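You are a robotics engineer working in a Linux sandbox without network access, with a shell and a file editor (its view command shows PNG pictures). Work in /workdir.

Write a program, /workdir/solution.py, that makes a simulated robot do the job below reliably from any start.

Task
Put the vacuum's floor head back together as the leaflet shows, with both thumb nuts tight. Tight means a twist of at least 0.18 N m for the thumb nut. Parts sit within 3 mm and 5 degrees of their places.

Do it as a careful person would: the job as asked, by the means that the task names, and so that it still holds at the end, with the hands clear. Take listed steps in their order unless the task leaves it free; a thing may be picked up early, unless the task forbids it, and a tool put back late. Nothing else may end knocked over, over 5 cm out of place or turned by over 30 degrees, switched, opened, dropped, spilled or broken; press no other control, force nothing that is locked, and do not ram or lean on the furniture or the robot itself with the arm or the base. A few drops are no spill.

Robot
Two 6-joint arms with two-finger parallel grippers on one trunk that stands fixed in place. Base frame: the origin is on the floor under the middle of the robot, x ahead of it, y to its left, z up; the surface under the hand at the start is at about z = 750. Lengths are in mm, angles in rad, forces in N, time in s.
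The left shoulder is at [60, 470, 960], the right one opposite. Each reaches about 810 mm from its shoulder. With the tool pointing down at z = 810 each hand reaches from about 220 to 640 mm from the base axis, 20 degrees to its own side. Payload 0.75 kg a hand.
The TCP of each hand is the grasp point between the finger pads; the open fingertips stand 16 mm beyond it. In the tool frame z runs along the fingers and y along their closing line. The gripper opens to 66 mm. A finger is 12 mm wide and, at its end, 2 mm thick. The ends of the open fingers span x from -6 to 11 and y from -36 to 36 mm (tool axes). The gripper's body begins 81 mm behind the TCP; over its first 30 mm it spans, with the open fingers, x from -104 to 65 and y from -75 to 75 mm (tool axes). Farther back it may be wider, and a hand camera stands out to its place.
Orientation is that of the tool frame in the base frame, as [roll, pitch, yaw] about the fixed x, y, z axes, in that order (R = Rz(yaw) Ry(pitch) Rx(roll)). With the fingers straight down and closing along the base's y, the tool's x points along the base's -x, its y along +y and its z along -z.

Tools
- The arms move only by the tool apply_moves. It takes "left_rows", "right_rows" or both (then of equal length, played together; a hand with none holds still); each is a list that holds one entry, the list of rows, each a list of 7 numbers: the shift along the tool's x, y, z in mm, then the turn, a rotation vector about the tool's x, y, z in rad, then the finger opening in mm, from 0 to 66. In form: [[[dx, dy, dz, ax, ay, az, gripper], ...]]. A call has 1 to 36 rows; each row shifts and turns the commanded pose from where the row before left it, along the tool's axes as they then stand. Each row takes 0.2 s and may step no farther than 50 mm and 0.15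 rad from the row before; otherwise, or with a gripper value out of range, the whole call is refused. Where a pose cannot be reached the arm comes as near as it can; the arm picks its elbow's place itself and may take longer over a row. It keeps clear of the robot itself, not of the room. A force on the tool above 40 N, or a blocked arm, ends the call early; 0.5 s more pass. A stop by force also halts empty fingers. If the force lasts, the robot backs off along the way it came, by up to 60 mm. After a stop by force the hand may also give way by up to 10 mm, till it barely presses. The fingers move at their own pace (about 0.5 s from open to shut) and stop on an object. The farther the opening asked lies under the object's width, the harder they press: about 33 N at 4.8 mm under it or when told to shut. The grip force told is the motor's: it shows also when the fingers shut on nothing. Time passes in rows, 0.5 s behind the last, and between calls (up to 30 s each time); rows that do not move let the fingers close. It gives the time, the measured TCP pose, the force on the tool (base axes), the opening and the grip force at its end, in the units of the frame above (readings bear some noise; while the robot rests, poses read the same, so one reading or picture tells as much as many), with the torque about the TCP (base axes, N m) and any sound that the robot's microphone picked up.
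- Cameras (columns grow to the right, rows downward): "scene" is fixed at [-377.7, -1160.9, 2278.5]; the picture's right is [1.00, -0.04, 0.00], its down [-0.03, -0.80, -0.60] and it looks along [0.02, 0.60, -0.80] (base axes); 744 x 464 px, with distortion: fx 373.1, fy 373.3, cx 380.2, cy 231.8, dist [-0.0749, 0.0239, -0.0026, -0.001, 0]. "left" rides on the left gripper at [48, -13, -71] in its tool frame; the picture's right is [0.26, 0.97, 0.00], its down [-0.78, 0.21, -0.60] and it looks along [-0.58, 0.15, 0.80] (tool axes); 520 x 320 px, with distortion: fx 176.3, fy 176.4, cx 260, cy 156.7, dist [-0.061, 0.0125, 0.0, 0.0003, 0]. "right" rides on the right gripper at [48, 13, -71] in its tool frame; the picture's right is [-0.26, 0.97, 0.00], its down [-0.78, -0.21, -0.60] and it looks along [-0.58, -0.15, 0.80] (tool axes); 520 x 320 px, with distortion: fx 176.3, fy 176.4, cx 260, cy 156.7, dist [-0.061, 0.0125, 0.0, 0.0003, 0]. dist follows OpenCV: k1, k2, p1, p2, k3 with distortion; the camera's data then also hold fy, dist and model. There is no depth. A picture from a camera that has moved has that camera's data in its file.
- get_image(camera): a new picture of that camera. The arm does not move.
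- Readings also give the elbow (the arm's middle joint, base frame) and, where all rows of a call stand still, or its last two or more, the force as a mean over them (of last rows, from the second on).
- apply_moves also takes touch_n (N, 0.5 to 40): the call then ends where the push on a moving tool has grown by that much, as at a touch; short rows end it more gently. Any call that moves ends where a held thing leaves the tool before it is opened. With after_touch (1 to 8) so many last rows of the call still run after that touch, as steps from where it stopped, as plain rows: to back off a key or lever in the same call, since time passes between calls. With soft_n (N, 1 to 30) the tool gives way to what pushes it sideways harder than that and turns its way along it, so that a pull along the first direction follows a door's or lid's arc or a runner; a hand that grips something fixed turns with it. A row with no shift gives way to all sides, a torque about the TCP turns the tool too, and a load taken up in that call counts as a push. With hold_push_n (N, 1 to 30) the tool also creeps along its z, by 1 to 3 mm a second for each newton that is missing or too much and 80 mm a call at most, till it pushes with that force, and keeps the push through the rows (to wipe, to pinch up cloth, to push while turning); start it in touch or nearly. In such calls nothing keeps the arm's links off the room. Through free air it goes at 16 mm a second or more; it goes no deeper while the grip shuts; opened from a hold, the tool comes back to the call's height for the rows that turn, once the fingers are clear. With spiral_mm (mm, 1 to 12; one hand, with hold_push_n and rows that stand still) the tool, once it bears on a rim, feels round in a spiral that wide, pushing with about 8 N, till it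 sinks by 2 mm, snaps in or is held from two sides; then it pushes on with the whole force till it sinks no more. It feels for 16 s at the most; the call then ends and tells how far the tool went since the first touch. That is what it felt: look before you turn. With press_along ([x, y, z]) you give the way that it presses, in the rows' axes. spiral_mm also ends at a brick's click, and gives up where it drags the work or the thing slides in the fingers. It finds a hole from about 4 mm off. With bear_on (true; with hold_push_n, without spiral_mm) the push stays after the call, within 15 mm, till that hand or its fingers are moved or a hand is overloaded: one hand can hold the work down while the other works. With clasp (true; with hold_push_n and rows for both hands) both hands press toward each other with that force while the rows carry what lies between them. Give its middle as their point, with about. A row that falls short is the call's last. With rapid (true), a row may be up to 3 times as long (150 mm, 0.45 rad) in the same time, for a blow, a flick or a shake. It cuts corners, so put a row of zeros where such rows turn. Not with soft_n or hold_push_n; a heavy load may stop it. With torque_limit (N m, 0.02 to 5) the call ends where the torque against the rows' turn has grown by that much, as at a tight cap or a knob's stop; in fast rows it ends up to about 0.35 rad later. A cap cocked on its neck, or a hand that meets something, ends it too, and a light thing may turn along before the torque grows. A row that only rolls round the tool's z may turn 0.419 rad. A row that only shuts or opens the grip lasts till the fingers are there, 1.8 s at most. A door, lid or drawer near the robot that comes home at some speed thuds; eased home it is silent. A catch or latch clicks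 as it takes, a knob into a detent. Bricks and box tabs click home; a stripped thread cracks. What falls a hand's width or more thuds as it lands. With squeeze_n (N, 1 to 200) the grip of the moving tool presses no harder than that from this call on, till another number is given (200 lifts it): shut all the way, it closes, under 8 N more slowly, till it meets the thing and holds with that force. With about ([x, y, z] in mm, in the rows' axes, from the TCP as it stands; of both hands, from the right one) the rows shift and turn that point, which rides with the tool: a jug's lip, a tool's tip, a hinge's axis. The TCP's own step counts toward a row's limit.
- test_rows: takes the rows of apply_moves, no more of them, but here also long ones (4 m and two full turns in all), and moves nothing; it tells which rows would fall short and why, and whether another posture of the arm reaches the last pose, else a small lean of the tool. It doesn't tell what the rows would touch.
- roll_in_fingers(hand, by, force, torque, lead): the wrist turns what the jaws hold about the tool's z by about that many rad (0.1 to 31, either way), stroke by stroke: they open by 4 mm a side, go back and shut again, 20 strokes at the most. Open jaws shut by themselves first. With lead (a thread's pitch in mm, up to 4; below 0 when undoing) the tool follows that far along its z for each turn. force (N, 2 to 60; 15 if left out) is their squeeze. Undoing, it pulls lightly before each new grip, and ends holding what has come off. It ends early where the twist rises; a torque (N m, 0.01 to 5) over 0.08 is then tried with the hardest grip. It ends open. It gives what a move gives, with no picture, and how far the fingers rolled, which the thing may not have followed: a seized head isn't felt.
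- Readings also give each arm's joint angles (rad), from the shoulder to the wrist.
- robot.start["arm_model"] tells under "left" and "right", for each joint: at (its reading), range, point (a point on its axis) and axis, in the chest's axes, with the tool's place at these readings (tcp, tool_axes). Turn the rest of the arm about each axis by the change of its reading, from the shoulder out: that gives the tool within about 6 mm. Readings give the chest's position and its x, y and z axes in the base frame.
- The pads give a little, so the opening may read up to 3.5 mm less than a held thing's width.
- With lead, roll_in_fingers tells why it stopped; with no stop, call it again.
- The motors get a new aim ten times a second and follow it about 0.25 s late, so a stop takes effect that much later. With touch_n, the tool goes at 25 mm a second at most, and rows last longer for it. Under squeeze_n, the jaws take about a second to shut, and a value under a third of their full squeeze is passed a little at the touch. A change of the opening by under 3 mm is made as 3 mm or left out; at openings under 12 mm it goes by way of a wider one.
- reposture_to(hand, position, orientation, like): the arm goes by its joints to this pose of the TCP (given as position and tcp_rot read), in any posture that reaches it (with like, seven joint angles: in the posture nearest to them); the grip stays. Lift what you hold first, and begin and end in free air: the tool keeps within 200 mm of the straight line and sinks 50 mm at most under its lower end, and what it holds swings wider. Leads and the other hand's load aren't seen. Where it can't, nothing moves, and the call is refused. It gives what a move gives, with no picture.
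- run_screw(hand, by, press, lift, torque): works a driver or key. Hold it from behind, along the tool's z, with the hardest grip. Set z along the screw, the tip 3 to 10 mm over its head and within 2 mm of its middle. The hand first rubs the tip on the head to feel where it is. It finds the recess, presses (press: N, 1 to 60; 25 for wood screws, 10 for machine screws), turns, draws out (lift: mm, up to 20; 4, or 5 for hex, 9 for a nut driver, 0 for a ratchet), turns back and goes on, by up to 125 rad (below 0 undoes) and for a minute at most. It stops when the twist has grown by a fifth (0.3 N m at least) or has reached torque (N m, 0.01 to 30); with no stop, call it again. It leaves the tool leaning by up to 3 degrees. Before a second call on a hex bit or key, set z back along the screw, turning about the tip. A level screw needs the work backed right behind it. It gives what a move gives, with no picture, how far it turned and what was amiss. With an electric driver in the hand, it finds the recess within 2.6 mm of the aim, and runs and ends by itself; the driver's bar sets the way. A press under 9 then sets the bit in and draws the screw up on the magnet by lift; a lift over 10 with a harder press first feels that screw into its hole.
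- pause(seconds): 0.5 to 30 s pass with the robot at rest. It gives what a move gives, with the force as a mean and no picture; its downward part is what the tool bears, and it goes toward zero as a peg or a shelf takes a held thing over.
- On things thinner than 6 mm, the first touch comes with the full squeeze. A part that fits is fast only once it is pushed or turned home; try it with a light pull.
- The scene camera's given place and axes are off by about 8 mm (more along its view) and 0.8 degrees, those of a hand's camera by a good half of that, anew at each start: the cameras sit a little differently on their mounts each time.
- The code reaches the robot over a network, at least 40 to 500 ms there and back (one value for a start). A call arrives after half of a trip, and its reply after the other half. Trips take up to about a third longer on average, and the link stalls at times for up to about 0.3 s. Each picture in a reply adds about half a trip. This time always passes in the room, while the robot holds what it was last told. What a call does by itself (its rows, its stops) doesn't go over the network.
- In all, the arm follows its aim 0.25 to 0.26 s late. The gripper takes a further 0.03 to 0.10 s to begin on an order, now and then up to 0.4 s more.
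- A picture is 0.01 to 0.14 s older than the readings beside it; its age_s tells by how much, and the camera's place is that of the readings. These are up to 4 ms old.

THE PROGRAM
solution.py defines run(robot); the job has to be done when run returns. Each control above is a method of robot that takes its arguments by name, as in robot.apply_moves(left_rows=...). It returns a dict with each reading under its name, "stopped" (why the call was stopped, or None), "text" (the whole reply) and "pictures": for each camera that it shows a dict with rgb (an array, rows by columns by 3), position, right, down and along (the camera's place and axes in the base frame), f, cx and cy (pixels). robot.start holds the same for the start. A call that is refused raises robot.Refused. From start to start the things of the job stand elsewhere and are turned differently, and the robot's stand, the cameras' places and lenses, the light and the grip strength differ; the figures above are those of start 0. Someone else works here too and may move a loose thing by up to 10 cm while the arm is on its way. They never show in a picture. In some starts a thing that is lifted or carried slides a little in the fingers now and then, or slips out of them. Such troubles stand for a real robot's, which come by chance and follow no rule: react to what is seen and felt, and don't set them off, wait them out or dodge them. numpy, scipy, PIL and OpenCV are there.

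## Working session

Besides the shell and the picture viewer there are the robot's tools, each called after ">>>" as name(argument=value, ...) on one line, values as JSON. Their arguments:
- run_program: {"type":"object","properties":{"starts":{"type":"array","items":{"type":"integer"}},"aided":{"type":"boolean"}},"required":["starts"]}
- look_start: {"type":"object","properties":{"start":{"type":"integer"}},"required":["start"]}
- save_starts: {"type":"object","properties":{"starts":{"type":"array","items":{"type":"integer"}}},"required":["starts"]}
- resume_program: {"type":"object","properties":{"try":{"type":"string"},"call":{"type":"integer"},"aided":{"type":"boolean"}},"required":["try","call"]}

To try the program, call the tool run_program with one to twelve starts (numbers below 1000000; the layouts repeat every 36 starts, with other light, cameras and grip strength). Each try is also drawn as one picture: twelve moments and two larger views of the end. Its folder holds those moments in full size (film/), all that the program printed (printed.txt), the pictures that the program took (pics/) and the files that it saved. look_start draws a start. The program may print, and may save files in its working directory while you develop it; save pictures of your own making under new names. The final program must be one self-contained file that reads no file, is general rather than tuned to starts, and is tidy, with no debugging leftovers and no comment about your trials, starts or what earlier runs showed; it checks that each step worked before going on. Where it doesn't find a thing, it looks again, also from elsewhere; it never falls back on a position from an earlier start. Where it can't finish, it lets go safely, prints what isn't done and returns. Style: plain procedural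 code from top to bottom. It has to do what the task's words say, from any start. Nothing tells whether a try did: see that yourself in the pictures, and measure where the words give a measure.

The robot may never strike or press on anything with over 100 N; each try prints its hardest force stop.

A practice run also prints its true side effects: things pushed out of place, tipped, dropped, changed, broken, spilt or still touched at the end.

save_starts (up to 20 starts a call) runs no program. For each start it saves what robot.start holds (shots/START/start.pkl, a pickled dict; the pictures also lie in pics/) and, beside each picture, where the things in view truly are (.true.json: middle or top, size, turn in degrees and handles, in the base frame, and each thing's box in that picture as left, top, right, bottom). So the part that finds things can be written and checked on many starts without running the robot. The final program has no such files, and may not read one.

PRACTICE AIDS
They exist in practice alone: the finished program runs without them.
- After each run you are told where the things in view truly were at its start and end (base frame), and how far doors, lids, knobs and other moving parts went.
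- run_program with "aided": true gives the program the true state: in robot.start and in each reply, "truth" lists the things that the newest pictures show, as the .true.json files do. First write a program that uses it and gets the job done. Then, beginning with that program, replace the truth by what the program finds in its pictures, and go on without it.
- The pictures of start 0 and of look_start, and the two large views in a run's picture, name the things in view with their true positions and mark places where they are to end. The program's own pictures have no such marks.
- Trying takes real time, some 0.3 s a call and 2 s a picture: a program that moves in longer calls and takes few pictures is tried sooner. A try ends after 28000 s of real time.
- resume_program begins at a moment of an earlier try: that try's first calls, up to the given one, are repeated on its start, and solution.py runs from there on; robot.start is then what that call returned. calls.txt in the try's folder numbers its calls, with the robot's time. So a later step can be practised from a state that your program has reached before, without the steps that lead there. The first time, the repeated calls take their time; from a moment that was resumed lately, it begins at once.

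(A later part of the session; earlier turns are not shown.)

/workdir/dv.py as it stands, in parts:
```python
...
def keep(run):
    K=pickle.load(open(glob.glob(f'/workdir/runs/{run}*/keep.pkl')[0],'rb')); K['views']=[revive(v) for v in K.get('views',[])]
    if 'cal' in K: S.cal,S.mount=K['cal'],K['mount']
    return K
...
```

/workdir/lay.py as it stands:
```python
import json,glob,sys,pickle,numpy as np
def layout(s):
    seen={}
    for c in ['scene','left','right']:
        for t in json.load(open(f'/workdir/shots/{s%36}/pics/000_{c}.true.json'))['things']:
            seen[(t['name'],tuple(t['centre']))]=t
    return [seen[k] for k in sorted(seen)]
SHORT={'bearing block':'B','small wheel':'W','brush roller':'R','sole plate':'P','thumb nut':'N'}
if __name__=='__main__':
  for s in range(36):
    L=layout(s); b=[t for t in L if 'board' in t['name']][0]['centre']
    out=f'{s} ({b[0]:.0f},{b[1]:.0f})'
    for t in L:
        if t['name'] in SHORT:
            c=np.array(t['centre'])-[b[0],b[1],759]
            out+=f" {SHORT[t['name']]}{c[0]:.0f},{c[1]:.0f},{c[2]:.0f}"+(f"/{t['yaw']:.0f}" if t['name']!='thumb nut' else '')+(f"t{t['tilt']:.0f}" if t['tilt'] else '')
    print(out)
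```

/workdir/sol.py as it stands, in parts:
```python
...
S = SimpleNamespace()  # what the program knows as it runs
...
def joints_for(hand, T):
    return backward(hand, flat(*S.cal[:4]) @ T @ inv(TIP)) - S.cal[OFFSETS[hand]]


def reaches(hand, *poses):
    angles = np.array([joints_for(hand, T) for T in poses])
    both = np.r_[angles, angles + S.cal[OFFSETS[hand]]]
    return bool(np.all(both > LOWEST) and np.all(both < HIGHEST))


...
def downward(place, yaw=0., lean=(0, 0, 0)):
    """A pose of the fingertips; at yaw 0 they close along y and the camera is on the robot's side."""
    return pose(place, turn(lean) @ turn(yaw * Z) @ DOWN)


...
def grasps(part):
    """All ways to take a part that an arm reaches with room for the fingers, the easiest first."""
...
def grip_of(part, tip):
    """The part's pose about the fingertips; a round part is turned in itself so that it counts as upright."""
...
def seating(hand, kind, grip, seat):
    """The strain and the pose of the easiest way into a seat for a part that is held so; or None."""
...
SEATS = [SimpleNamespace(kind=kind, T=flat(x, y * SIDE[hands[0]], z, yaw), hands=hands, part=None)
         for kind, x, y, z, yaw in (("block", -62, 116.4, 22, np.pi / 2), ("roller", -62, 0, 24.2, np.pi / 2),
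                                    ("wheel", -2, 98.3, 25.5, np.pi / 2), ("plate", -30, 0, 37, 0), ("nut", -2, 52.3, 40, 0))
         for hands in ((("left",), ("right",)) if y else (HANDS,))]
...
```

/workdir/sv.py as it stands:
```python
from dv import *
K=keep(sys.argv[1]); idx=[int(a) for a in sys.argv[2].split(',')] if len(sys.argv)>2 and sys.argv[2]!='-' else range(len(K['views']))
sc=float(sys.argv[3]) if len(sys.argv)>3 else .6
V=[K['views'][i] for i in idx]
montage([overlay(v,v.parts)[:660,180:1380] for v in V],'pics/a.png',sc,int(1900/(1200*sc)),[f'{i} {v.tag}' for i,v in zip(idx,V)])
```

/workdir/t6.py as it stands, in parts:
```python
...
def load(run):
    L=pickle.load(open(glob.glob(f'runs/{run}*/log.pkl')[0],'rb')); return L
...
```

>>> run_program(starts=[73,74,75,76])

```text
start 73: the program ran to its end; ended at 2217 s after 1210 calls; force stops 0; side effects: none; picture: runs/049_start73/film.png
truly, at the start (base frame, mm): bearing block middle [325.0, 236.0, 777.0], turned 177.0 degrees; small wheel middle [315.0, -296.0, 779.0], turned 13.0 degrees; bearing block middle [311.0, 52.0, 777.0], turned 84.0 degrees; small wheel middle [306.0, -222.0, 779.0], turned -131.0 degrees; brush roller middle [523.0, 283.0, 775.0], turned 132.0 degrees; sole plate middle [530.0, -295.0, 774.0], turned -90.0 degrees; thumb nut middle [299.0, -351.0, 765.0], turned 62.0 degrees; thumb nut middle [432.0, -429.0, 765.0], turned 55.0 degrees; floor head housing middle [484.0, 0.0, 781.0], turned -90.0 degrees; vacuum repair board middle [485.0, 0.0, 764.0], turned -90.0 degrees
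truly, at the end (base frame, mm): bearing block middle [368.0, 114.0, 781.0], turned -91.0 degrees; small wheel middle [423.0, -102.0, 785.0], turned -91.0 degrees; bearing block middle [362.0, -119.0, 781.0], turned 89.0 degrees; small wheel middle [427.0, 94.0, 785.0], turned 88.0 degrees; brush roller middle [365.0, -4.0, 783.0], turned 89.0 degrees; sole plate middle [396.0, -3.0, 796.0], turned -91.0 degrees; thumb nut middle [426.0, 48.0, 798.0], turned 72.0 degrees; thumb nut middle [537.0, -144.0, 765.0], turned -72.0 degrees; vacuum repair board middle [429.0, -4.0, 764.0], turned -90.0 degrees; floor head housing middle [425.0, -4.0, 781.0], turned -91.0 degrees; floor head leaflet middle [786.0, -50.0, 883.0], turned -89.0 degrees; red turret middle [531.0, -135.0, 477.0], turned -90.0 degrees; red turret middle [589.0, -135.0, 477.0], turned -90.0 degrees; green ramp middle [446.0, -130.0, 479.0], turned -90.0 degrees; red turret middle [647.0, -135.0, 477.0], turned -90.0 degrees; red turret middle [705.0, -135.0, 477.0], turned -90.0 degrees
nut [ 2.   1.3 -0.3] [-2.  3. -0.] 0.66 35
[1010]    held nut [ 0.2  0.1 -0.2] [ 1. -3. -0.] 0.80 35
[1022]    refit nut [-0.2 -0.4  0.3] [  7. -38.   6.] 0.85 110
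[1025]    refit nut [0.1 0.2 0.4] [-1. -1. 20.] 0.81 56
[1031] took nut right False [ 0.1 -1.   0.3] [ 9.  3. -9.] width 24.1
[1033]    held nut [ 0.7 -0.7 -0.9] [-2. -1. -0.] 0.77 35
[1037]    held nut [-0.   0.  -0.1] [0. 3. 0.] 0.81 35
[1047]    refit nut [2.1 0.3 0.6] [ 21. -37.   0.] 0.85 110
[1050]    refit nut [ 0.  -0.  -0.1] [-0. -2. -2.] 0.91 56
[1055] took nut right False [-1.  -1.4  0.4] [-6.  1. -3.] width 24.8
[1057]    held nut [ 1.4  0.9 -0.5] [-1.  1. -0.] 0.69 35
[1059]    held nut [ 0.4  0.2 -0.8] [-2.  2. -0.] 0.84 36
[1069]    refit nut [-0.9 -1.1  0.4] [  7. -40.   4.] 0.85 110
Mishap: the nut does not get into its seat.
[1077]    refit nut [ 0.1  0.1 -0. ] [ 20. -30.   1.] 0.88 102
[1081]    refit nut [ 0.3 -0.   0.4] [ 1.  2. 25.] 0.77 57
[1087] took nut right False [-1.7 -1.7 -1.5] [-1. -2. -2.] width 24.5
[1089]    held nut [ 1.3 -0.2 -0.8] [ 2. 11.  0.] 0.61 37
[1093]    held nut [0.2 0.1 0. ] [  7. -10.  -0.] 0.66 37
[1108]    refit nut [0.3 0.  0.4] [ 22. -33.  -2.] 0.86 110
[1111]    refit nut [ 0.2  0.  -0.1] [ -0.  -2. -22.] 0.93 57
[1116] took nut right False [-0.6 -0.9 -0. ] [-2.  6. -4.] width 24.5
[1118]    held nut [ 1.4  1.  -0.6] [-1.  1. -0.] 0.73 39
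[1120]    held nut [ 0.3  0.2 -0.4] [ 1. -1. -0.] 0.83 37
[1135]    refit nut [-1.5 -0.3  0.4] [ 20. -30.  -0.] 0.86 110
[1138]    refit nut [ 0.1 -0.1 -0. ] [  0.  -2. -15.] 0.91 57
[1143] took nut right False [0.7 0.1 0. ] [-0.  2. -0.] width 24.5
[1145]    held nut [ 0.7  0.5 -0.7] [ 0. -1. -0.] 0.72 37
[1147]    held nut [ 0.4  0.2 -0.6] [ 0. -1. -0.] 0.85 37
[1161]    refit nut [-1.4  0.2  0.4] [ 17. -26.  -0.] 0.85 110
[1164]    refit nut [ 0.1 -0.1 -0. ] [  1.  -2. -14.] 0.89 56
[1169] took nut right False [-0.8 -0.6  0.5] [-3.  4.  3.] width 24.1
[1171]    held nut [ 1.1  0.8 -1.1] [-0. -0. -0.] 0.67 37
[1173]    held nut [ 0.2  0.1 -0.3] [ 1. -2. -0.] 0.79 37
[1185]    refit nut [-1.5 -0.8  0.4] [ 22. -30.  -3.] 0.87 110
[1188]    refit nut [ 0. -0.  0.] [  2.  -1. -14.] 0.93 57
[1194] took nut right False [-1.5 -1.5 -0.7] [-5. -1. 13.] width 23.8
[1196]    held nut [ 1.5  1.1 -0.6] [-2.  3.  0.] 0.68 36
[1198]    held nut [ 0.4  0.2 -0.5] [ 3. -4. -0.] 0.79 36
[1210]    refit nut [-0.7 -0.2  0.3] [ 22. -26.  -1.] 0.86 110
Mishap: the nut does not get into its seat.
== s7 False 1210 clock 2217 cpu 52

start 74: the program ran to its end; ended at 1087 s after 559 calls; force stops 0; side effects: none; picture: runs/049_start74/film.png
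truly, at the start (base frame, mm): bearing block middle [341.0, 284.0, 777.0], turned -90.0 degrees; small wheel middle [409.0, -262.0, 779.0], turned 46.0 degrees; bearing block middle [282.0, 94.0, 768.0], turned 12.0 degrees; small wheel middle [344.0, -390.0, 779.0], turned 57.0 degrees; brush roller middle [460.0, 235.0, 775.0], turned 178.0 degrees; sole plate middle [572.0, -345.0, 772.0], turned -109.0 degrees; thumb nut middle [358.0, -190.0, 765.0], turned -143.0 degrees; thumb nut middle [318.0, -308.0, 765.0], turned -152.0 degrees; floor head housing middle [484.0, -50.0, 781.0], turned -90.0 degrees; vacuum repair board middle [485.0, -50.0, 764.0], turned -90.0 degrees
truly, at the end (base frame, mm): bearing block middle [362.0, 108.0, 781.0], turned -90.0 degrees; small wheel middle [422.0, 89.0, 785.0], turned -91.0 degrees; bearing block middle [361.0, -125.0, 781.0], turned -90.0 degrees; small wheel middle [537.0, -127.0, 779.0], turned -135.0 degrees; brush roller middle [362.0, -7.0, 783.0], turned 90.0 degrees; sole plate middle [512.0, -306.0, 772.0], turned -109.0 degrees; thumb nut middle [298.0, -151.0, 765.0], turned -143.0 degrees; thumb nut middle [258.0, -269.0, 765.0], turned -152.0 degrees; floor head housing middle [422.0, -9.0, 781.0], turned -90.0 degrees; vacuum repair board middle [423.0, -10.0, 764.0], turned -90.0 degrees; floor head leaflet middle [794.0, -104.0, 883.0], turned -87.0 degrees
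6. 33.] 0.59 109
[466] took wheel left True [0.5 0.3 0.5] [ -1. -11.   2.] width 15.0
[468]    held wheel [ 0.1 -0.6  1. ] [ 0. -0.  0.] 0.42 76
[471]    held wheel [ 0.1 -0.1  0.3] [-0. -0.  1.] 0.40 75
[471]    housing housing [ 1.  -0.3  0. ] [  0.   0. -14.] 0.81 324
[475]    held wheel [ 1.1 -0.1 -1.2] [ 0. -0.  0.] 0.41 58
[475] wheel in [ 0.  -0.7  7.5] [-2.  2. -2.]
[478] wheel [0.4 0.5 1.3] [-12.  -6.   0.]
[485]    housing housing [1.1 0.5 0. ] [ -0.   0. -13.] 0.71 1071
[485]    refit wheel [-2.6  0.8 -0.5] [12.  1.  7.] 0.50 213
[485] seat wheel [-2.6  1.3 -0.5] [12. -0.  6.]
== s3 True 485 clock 942 cpu 11
[489]    refit wheel [ 3.4 -1.5  0.3] [-4.  3. 11.] 0.64 98
[494] took wheel right True [-0.3  0.1  0.1] [ 6.  3. -1.] width 15.0
[496]    held wheel [0.1 0.1 1.4] [ 1. -1. -1.] 0.51 70
[499]    held wheel [0.4 0.1 0.1] [ 1. -0. -0.] 0.41 62
[499]    housing housing [-0.2 -3.9  0. ] [ -0.   0. -13.] 0.56 257
[503]    held wheel [0.  0.3 0.1] [ 3. -0. -2.] 0.57 62
[503] wheel in [ 3.1  0.9 25.4] [  9. -18.  -3.]
[507]    held wheel [-0.5  0.1  0.5] [ 1. -0.  0.] 0.60 65
[507]    housing housing [-2.2 -0.5 -0. ] [ 0.  0. -5.] 0.36 215
Mishap: the housing is not seen in its nest.
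[513]    held wheel [ 0.  -0.2  0.3] [-1.  1. -1.] 0.60 64
[525] board right [429.19  -6.14 759.55   0.  ] (0.45 0.30 0.30)
[527] board right [429.64  -6.91 759.54   0.  ] (0.54 0.37 0.35)
[527]    housing housing [-2.7  2.3  0. ] [ 0. -0. -1.] 0.42 684
Mishap: the housing is not seen in its nest.
[533] board right [429.88  -5.75 759.54   0.  ] (0.44 0.35 0.31)
[535] board right [429.78  -7.03 759.54   0.  ] (0.54 0.36 0.29)
[535]    housing housing [5.2 2.1 0. ] [-0.  0. -7.] 0.42 547
Mishap: the housing is not seen in its nest.
[541] board right [429.78  -5.95 759.54   0.  ] (0.40 0.35 0.26)
[543] board right [429.99  -7.16 759.54   0.  ] (0.55 0.37 0.34)
[543]    housing housing [-2.8  2.3  0. ] [ 0. -0.  1.] 0.43 671
Mishap: the housing is not seen in its nest.
[549] board right [429.87  -6.03 759.54   0.  ] (0.41 0.35 0.26)
[551] board right [429.75  -6.97 759.54   0.  ] (0.54 0.37 0.35)
[551]    housing housing [-3.   2.1  0. ] [ 0. -0.  5.] 0.42 669
Mishap: the housing is not seen in its nest.
[557] board right [429.61  -6.17 759.54   0.  ] (0.44 0.34 0.30)
[559] board right [429.75  -7.11 759.54   0.  ] (0.55 0.38 0.35)
[559]    housing housing [-2.7  2.2  0. ] [ 0. -0.  0.] 0.43 673
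Mishap: the housing is not seen in its nest.
== s4 False 559 clock 1087 cpu 7

start 75: the program ran to its end; ended at 1224 s after 546 calls; force stops 0; side effects: none; picture: runs/049_start75/film.png
truly, at the start (base frame, mm): bearing block middle [402.0, 336.0, 777.0], turned 68.0 degrees; small wheel middle [372.0, 28.0, 779.0], turned 52.0 degrees; bearing block middle [371.0, 125.0, 777.0], turned 129.0 degrees; small wheel middle [362.0, -208.0, 779.0], turned -9.0 degrees; brush roller middle [580.0, 270.0, 775.0], turned -16.0 degrees; sole plate middle [580.0, -295.0, 774.0], turned -90.0 degrees; thumb nut middle [364.0, -156.0, 765.0], turned -123.0 degrees; thumb nut middle [655.0, -135.0, 765.0], turned 64.0 degrees; floor head housing middle [534.0, 0.0, 781.0], turned -90.0 degrees; vacuum repair board middle [535.0, 0.0, 764.0], turned -90.0 degrees
truly, at the end (base frame, mm): bearing block middle [362.0, 116.0, 781.0], turned 89.0 degrees; small wheel middle [421.0, 97.0, 785.0], turned 89.0 degrees; bearing block middle [359.0, -116.0, 781.0], turned -91.0 degrees; small wheel middle [419.0, -100.0, 785.0], turned -90.0 degrees; brush roller middle [361.0, -4.0, 783.0], turned -91.0 degrees; sole plate middle [392.0, 0.0, 796.0], turned -91.0 degrees; thumb nut middle [419.0, -53.0, 798.0], turned -140.0 degrees; thumb nut middle [421.0, 51.0, 798.0], turned 125.0 degrees; floor head housing middle [421.0, -1.0, 781.0], turned -91.0 degrees; vacuum repair board middle [423.0, -1.0, 764.0], turned -90.0 degrees; floor head leaflet middle [849.0, -66.0, 883.0], turned -86.0 degrees
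   housing plate [-0.2  0.9  0. ] [  0.   0. -15.] 0.66 529
[457] nut at [-1.5 -0.7 10.9] [  9. -10.  22.]
   [458] apply_moves: the right tool went since the first touch: [1.8, -0.7, -1.8]
   [459] apply_moves: stopped in row 2 (right hand): the force on the tool changed by as much as was asked; the commanded pose now lies on the row's line, as far along as the tool got
[460]    held nut [0.9 0.7 0.5] [-5.  6.  0.] 0.65 33
[460]    housing plate [0.5 0.2 0. ] [ 0.  0. -1.] 0.64 464
[460] nut on [ 1.7 -0.1  4. ] [ 48. -35.  30.]
[467]    housing plate [-0.5 -0.4  0. ] [ 0. -0. -1.] 0.59 954
[467]    refit nut [-0.6 -0.6  0.7] [ -7. -24.  -1.] 0.83 98
[467] seat nut [ 2.4 -0.3  5. ] [ 40. -59.  29.]
[478]    refit nut [-0.9 -0.3 -0.2] [ 0.  1. -0.] 0.76 48
[479]   nut [ -3.64 -53.2   44.41] [ 0.75  4.29 12.22] [-1.   -0.05  1.17] 0.01
[485]    refit nut [-1.3  0.1  1. ] [-1. -1. -0.] 0.69 53
[486]   nut [ -4.94 -53.08  45.38] [ 0.41 -1.64  1.27] [1.35 0.1  1.17] 0.01
[492]    refit nut [-0.8  0.3 -1.3] [2. 1. 0.] 0.68 56
[492]   nut [ -5.77 -52.81  44.09] [-1.36  0.62 -0.5 ] [-1.36  0.62 -0.5 ] 0.01
[498]    refit nut [ 0.6 -0.1 -0.5] [0. 0. 0.] 0.72 53
[501]   nut [ -5.2  -52.9   43.54] [-1.29 -0.44 -2.31] [-0.1  -0.07 -0.13] 0.01
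[507]    refit nut [ 1.2  0.2 -1.4] [ 0.  1. -0.] 0.71 56
[507]   nut [ -4.   -52.68  42.15] [0.16 0.26 1.4 ] [0.16 0.26 1.4 ] 0.01
[513]    refit nut [ 0.7  0.1 -0.9] [1. 1. 0.] 0.71 56
[513]   nut [ -3.32 -52.61  41.22] [1.07 0.26 0.73] [1.07 0.26 0.73] 0.00
[519]    refit nut [-1.1 -0.4 -0.4] [ 2. -1. -0.] 0.68 56
[519]   nut [ -4.42 -53.02  40.83] [0.37 0.28 0.38] [0.37 0.28 0.38] 0.01
[525]    refit nut [ 0.2 -0.  -1. ] [1. 0. 0.] 0.68 55
[525]   nut [ -4.24 -53.06  39.81] [ 0.39 -0.32 -1.32] [ 0.39 -0.32 -1.32] 0.01
   [527] apply_moves: stopped in row 11 (right hand): the torque grew by the amount asked; the commanded pose is now the measured one
[531]    refit nut [ 1.   0.4 -0.6] [ 1. -0. -0.] 0.79 48
[532]   nut [ -3.24 -52.63  39.17] [-1.45 -1.89 -2.2 ] [-0.19 -0.23  0.94] 0.02
[535]   twists 0.12 (0.30 0.35) 24.1
== s7 True 538 clock 1209 cpu 3
[538] return [97.63 -8.45  0.  ] -0.04
[538] return [97.63 -8.45  0.  ] -0.04
Mishap: the housing is out of reach.
[542] return [97.63 -8.45  0.  ] -0.04
[542] return [97.63 -8.45  0.  ] -0.04
Mishap: the housing is out of reach.
[546] return [97.63 -8.45  0.  ] -0.04
[546] return [97.63 -8.45  0.  ] -0.04
Mishap: the housing is out of reach.
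== back False 546 clock 1223 cpu 0

start 76: the program ran to its end; ended at 428 s after 217 calls; force stops 0; side effects: none; picture: runs/049_start76/film.png
truly, at the start (base frame, mm): bearing block middle [346.0, 14.0, 777.0], turned 178.0 degrees; small wheel middle [369.0, -382.0, 779.0], turned 124.0 degrees; bearing block middle [313.0, 188.0, 777.0], turned 29.0 degrees; small wheel middle [347.0, -99.0, 779.0], turned 139.0 degrees; brush roller middle [435.0, 286.0, 775.0], turned -47.0 degrees; sole plate middle [530.0, -245.0, 774.0], turned -90.0 degrees; thumb nut middle [432.0, -207.0, 765.0], turned -180.0 degrees; thumb nut middle [379.0, -309.0, 765.0], turned -61.0 degrees; floor head housing middle [484.0, 50.0, 781.0], turned -90.0 degrees; vacuum repair board middle [485.0, 50.0, 764.0], turned -90.0 degrees
truly, at the end (base frame, mm): bearing block middle [357.0, -114.0, 781.0], turned 91.0 degrees; small wheel middle [268.0, -376.0, 779.0], turned 134.0 degrees; bearing block middle [353.0, 119.0, 781.0], turned 91.0 degrees; small wheel middle [284.0, -144.0, 779.0], turned 139.0 degrees; brush roller middle [356.0, 0.0, 783.0], turned -89.0 degrees; sole plate middle [469.0, -288.0, 774.0], turned -89.0 degrees; thumb nut middle [370.0, -252.0, 765.0], turned -179.0 degrees; thumb nut middle [318.0, -354.0, 765.0], turned -60.0 degrees; floor head housing middle [416.0, 4.0, 781.0], turned -89.0 degrees; vacuum repair board middle [418.0, 5.0, 764.0], turned -89.0 degrees; floor head leaflet middle [792.0, -37.0, 883.0], turned -92.0 degrees
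.9 -0.1  0.3] [  2. -11.   3.] 0.82 243
[125] seat block [-0.2 -0.3  0.3] [  2. -11.   0.]
== s0 True 125 clock 236 cpu 1
[129]      grid 0 [ 2.8 -5.8  1.2] [-0.  1. 20.] 54 0.67 odd 41
[129]    refit block [ 1.9  1.8 -0.3] [ 1. -2. -8.] 0.81 170
[135] took block right True [-0.5 -1.2 -2.1] [16. -4.  7.] width 11.1
[137]    held block [0.3 0.5 0.9] [-9. 14.  1.] 0.87 96
[140]    held block [-0.   0.3  0.2] [-5. -1.  7.] 0.85 90
[140]    housing housing [-0.1 -1.   0. ] [-0.  0.  5.] 0.63 323
[144]    held block [ 0.1 -0.  -0.2] [ 1. -5. -7.] 0.85 84
[144] block z 48.6
[152]    housing housing [ 0.9 -0.9  0. ] [ 0.  0. -1.] 0.78 1600
[152]    refit block [-0.   0.  -0.2] [-4.  1. -4.] 0.82 262
[152] seat block [-0.4 -0.5 -0.2] [-4.  1.  2.]
== s1 True 152 clock 292 cpu 1
[156]    refit roller [-1.1 -1.3 -0.5] [ 0. -1. -9.] 0.86 126
[161] took roller left True [-0.5  0.5 -0.5] [-1.  9. -4.] width 30.8
[163]    held roller [ 0.7 -0.5 -1.1] [-4. -4.  1.] 0.78 112
[166]    held roller [ 0.  -0.3  0. ] [-1.  0.  0.] 0.85 112
[166]    housing housing [ 1.2 -0.9 -0. ] [ 0.  0. -4.] 0.72 362
[170] roller [ -1.    2.3 -11.2] [-12. -10.  -2.]
[177]    housing housing [ 1.  -0.6 -0. ] [ 0. -0. -0.] 0.78 1318
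[177]    refit roller [-0.1 -2.5  0.7] [ -3. -51.   6.] 0.82 302
[177] seat roller [ 0.1 -2.5  0.7] [-3. -0.  3.]
Mishap: there is no way to take the roller.
[185]    housing housing [ 1.  -0.7 -0. ] [-0. -0. -0.] 0.76 1318
[185]    refit roller [-0.  -0.6  0. ] [ 6. -0.  1.] 0.81 296
[185] seat roller [ 0.1 -3.   0.7] [3. 0. 4.]
Mishap: there is no way to take the roller.
[193]    housing housing [ 1.1 -0.8 -0. ] [ 0. -0.  0.] 0.72 1303
[193]    refit roller [-0.  -0.6  0.2] [  9. -41.   2.] 0.79 295
[193] seat roller [ 0.  -3.5  0.9] [11.  0.  6.]
Mishap: there is no way to take the roller.
[201]    housing housing [ 1.  -0.7 -0. ] [ 0. -0.  0.] 0.71 1310
[201]    refit roller [-0.   0.1 -0.1] [-1.  2. -0.] 0.81 295
[201] seat roller [ 0.1 -3.6  0.7] [10.  0.  6.]
Mishap: there is no way to take the roller.
[209]    housing housing [ 1.  -0.7 -0. ] [-0. -0. -0.] 0.72 1319
[209]    refit roller [-0.   0.2 -0.1] [-4.  4. -2.] 0.82 295
[209] seat roller [ 0.1 -3.3  0.6] [6. 0. 4.]
Mishap: there is no way to take the roller.
[217]    housing housing [ 1.  -0.6 -0. ] [ 0. -0.  0.] 0.72 1317
[217]    refit roller [0.1 0.  0.1] [0. 1. 0.] 0.80 296
[217] seat roller [ 0.1 -3.4  0.7] [7. 0. 5.]
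Mishap: there is no way to take the roller.
== s2 False 217 clock 428 cpu 11
```

```bash
cd /workdir; grep -h "\] roller\|seat roller" runs/049*/printed.txt | head -12; grep -h "==\|Mishap" runs/049_start73/printed.txt | tr '\n' ';' | cut -c1-900; echo; grep -h "took" runs/049_start73/printed.txt | head -22| cut -c1-32 | tr '\n' ';'; echo; grep -h "==\|Mishap\|took" runs/049_start74/printed.txt | cut -c1-50 | head -40 | tr '\n' ';'
cat >> dv.py <<'E'
def cp(run,name):
    c=pickle.load(open(glob.glob(f'/workdir/runs/{run}*/cp_{name}.pkl')[0],'rb')); S.__dict__.update(c['S']); return c['n']
import sol
sol.say=lambda *a:print(*a); sol.note=sol.spy=lambda *a:None
E
python - <<'E'
from dv import *
cp('049_start73','s7'); p=[p for p in S.parts if not p.done][0]; print(p.T[:3,3],S.cal[:4])
for g in grasps(p)[:6]: print(g.hand,g.T[:3,2],g.cost,g.seats,seating(g.hand,'nut',grip_of(p,g.T),SEATS[-1]) is not None)
print(reaches('right',downward(p.T[:3,3]),downward(p.T[:3,3]+60*Z)),joints_for('right',downward(p.T[:3,3])))
E
```

```text
[197] roller [ 0.4 -0.4 -8.8] [ -9. -11.  -1.]
[204] seat roller [ 0.3 -1.   0.9] [-1.  0. -1.]
[193] roller [ 0.3 -0.8 -7.1] [-10.  -7.   5.]
[200] seat roller [0.2 0.5 0.1] [15. -0.  3.]
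[162] roller [  0.1   3.4 -11.6] [ 9.  7. -8.]
[169] seat roller [ 0.1 -1.3 -1.7] [-10.  -0.   7.]
[170] roller [ -1.    2.3 -11.2] [-12. -10.  -2.]
[177] seat roller [ 0.1 -2.5  0.7] [-3. -0.  3.]
[185] seat roller [ 0.1 -3.   0.7] [3. 0. 4.]
[193] seat roller [ 0.  -3.5  0.9] [11.  0.  6.]
[201] seat roller [ 0.1 -3.6  0.7] [10.  0.  6.]
[209] seat roller [ 0.1 -3.3  0.6] [6. 0. 4.]
== stock True 43 clock 76 cpu 12;== edges True 95 clock 178 cpu 3;== haul True 116 clock 216 cpu 1;== s0 True 145 clock 272 cpu 1;== s1 True 175 clock 328 cpu 1;== s2 True 204 clock 376 cpu 1;== s3 True 281 clock 514 cpu 3;== s4 True 311 clock 574 cpu 1;Mishap: the right arm was stopped: stopped in row 5 (right hand): the held thing left the tool; the commanded pose is now the measured one.;Mishap: the right arm was stopped: stopped in row 5 (right hand): the held thing left the tool; the commanded pose is now the measured one.;== s5 True 388 clock 737 cpu 7;== s6 True 513 clock 982 cpu 7;Mishap: the housing is not seen in its nest.;Mishap: the nut does not get into its seat.;Mishap: the nut does not get into its seat.;Mishap: the nut does not get into its seat.;Mishap: the nut does not get into its seat.;Mishap: the nut does not get into its seat.;== s7 False 1210 clock 2217 cpu 52;

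[52] took nut right False [-0.8 ;[78] took wheel right False [-0.;[124] took block left True [-0.5;[158] took block right True [-1.;[185] took roller left True [ 0.;[215] took wheel right False [-0;[241] took wheel left True [ 1.2;[290] took wheel right True [-0.;[323] took plate right True [ 0.;[347] took plate right True [ 0.;[371] took plate right True [ 0.;[396] took nut right False [-0.8;[424] took nut left True [ 0.2 -;[522] took nut right True [ 0.4 ;[558] took nut right False [0.6 ;[584] took nut right False [-1.1;[610] took nut right False [-0.8;[635] took nut right False [-0.5;[660] took nut right False [-0.5;[692] took nut right False [ 1.2;[718] took nut right False [-0.9;[741] took nut right False [ 0.1;
== stock True 43 clock 79 cpu 13;[55] took block left False [-1.2  2.1 -2.7] [-14. ;== edges True 72 clock 138 cpu 1;== haul True 94 clock 179 cpu 1;[102] took block left True [0.4 0.2 0.3] [-0. -2. ;== s0 True 119 clock 231 cpu 1;[127] took block left False [-0.3 -0.   0.1] [ 3. ;[153] took block right True [-0.7  0.3 -0.6] [25. ;== s1 True 171 clock 338 cpu 3;[181] took roller left True [ 1.4 -0.5  0.4] [-7. ;== s2 True 200 clock 390 cpu 1;[209] took wheel right False [ 0.1  1.2 -0.2] [ 4.;[235] took wheel left True [ 0.8 -0.3  1. ] [5. 6.;Mishap: the wheel does not enter its pocket.;[293] took wheel left True [-0.9  0.9 -0.3] [-1.  ;Mishap: the wheel does not enter its pocket.;[352] took wheel left True [-0.  -0.3  0.7] [-3. -;Mishap: the wheel does not enter its pocket.;[409] took wheel left True [-0.4  0.9  0.5] [-3. -;Mishap: the wheel does not enter its pocket.;[466] took wheel left True [0.5 0.3 0.5] [ -1. -11;== s3 True 485 clock 942 cpu 11;[494] took wheel right True [-0.3  0.1  0.1] [ 6. ;Mishap: the housing is not seen in its nest.;Mishap: the housing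 is not seen in its nest.;Mishap: the housing is not seen in its nest.;Mishap: the housing is not seen in its nest.;Mishap: the housing is not seen in its nest.;Mishap: the housing is not seen in its nest.;== s4 False 559 clock 1087 cpu 7;[ 109.3  -140.18    6.26] [434.4   -0.59 758.38  -0.  ]
right [ 0.03  0.02 -1.  ] 0.8541515819511577 True False
right [ 0.03  0.02 -1.  ] 0.8754563935205095 True False
right [ 0.03  0.   -1.  ] 0.90762897628939 True False
right [ 0.01  0.03 -1.  ] 0.9288787448618625 True False
right [ 0.03  0.   -1.  ] 1.0061759343791676 True False
right [ 0.01  0.03 -1.  ] 1.0929448291215853 True False
True [ 0.6   1.1   0.69 -0.03  1.39  0.59]
```

```bash
cd /workdir; python - <<'E'
from dv import *
K=keep('049_start74'); V=K['views']
idx=[i for i,v in enumerate(V) if 'housing' in v.tag and int(v.tag.split()[0])>=485][:6]
import os; os.system(f"python sv.py 049_start74 {','.join(map(str,idx))} .5")
E
```

```text
(no output)
```

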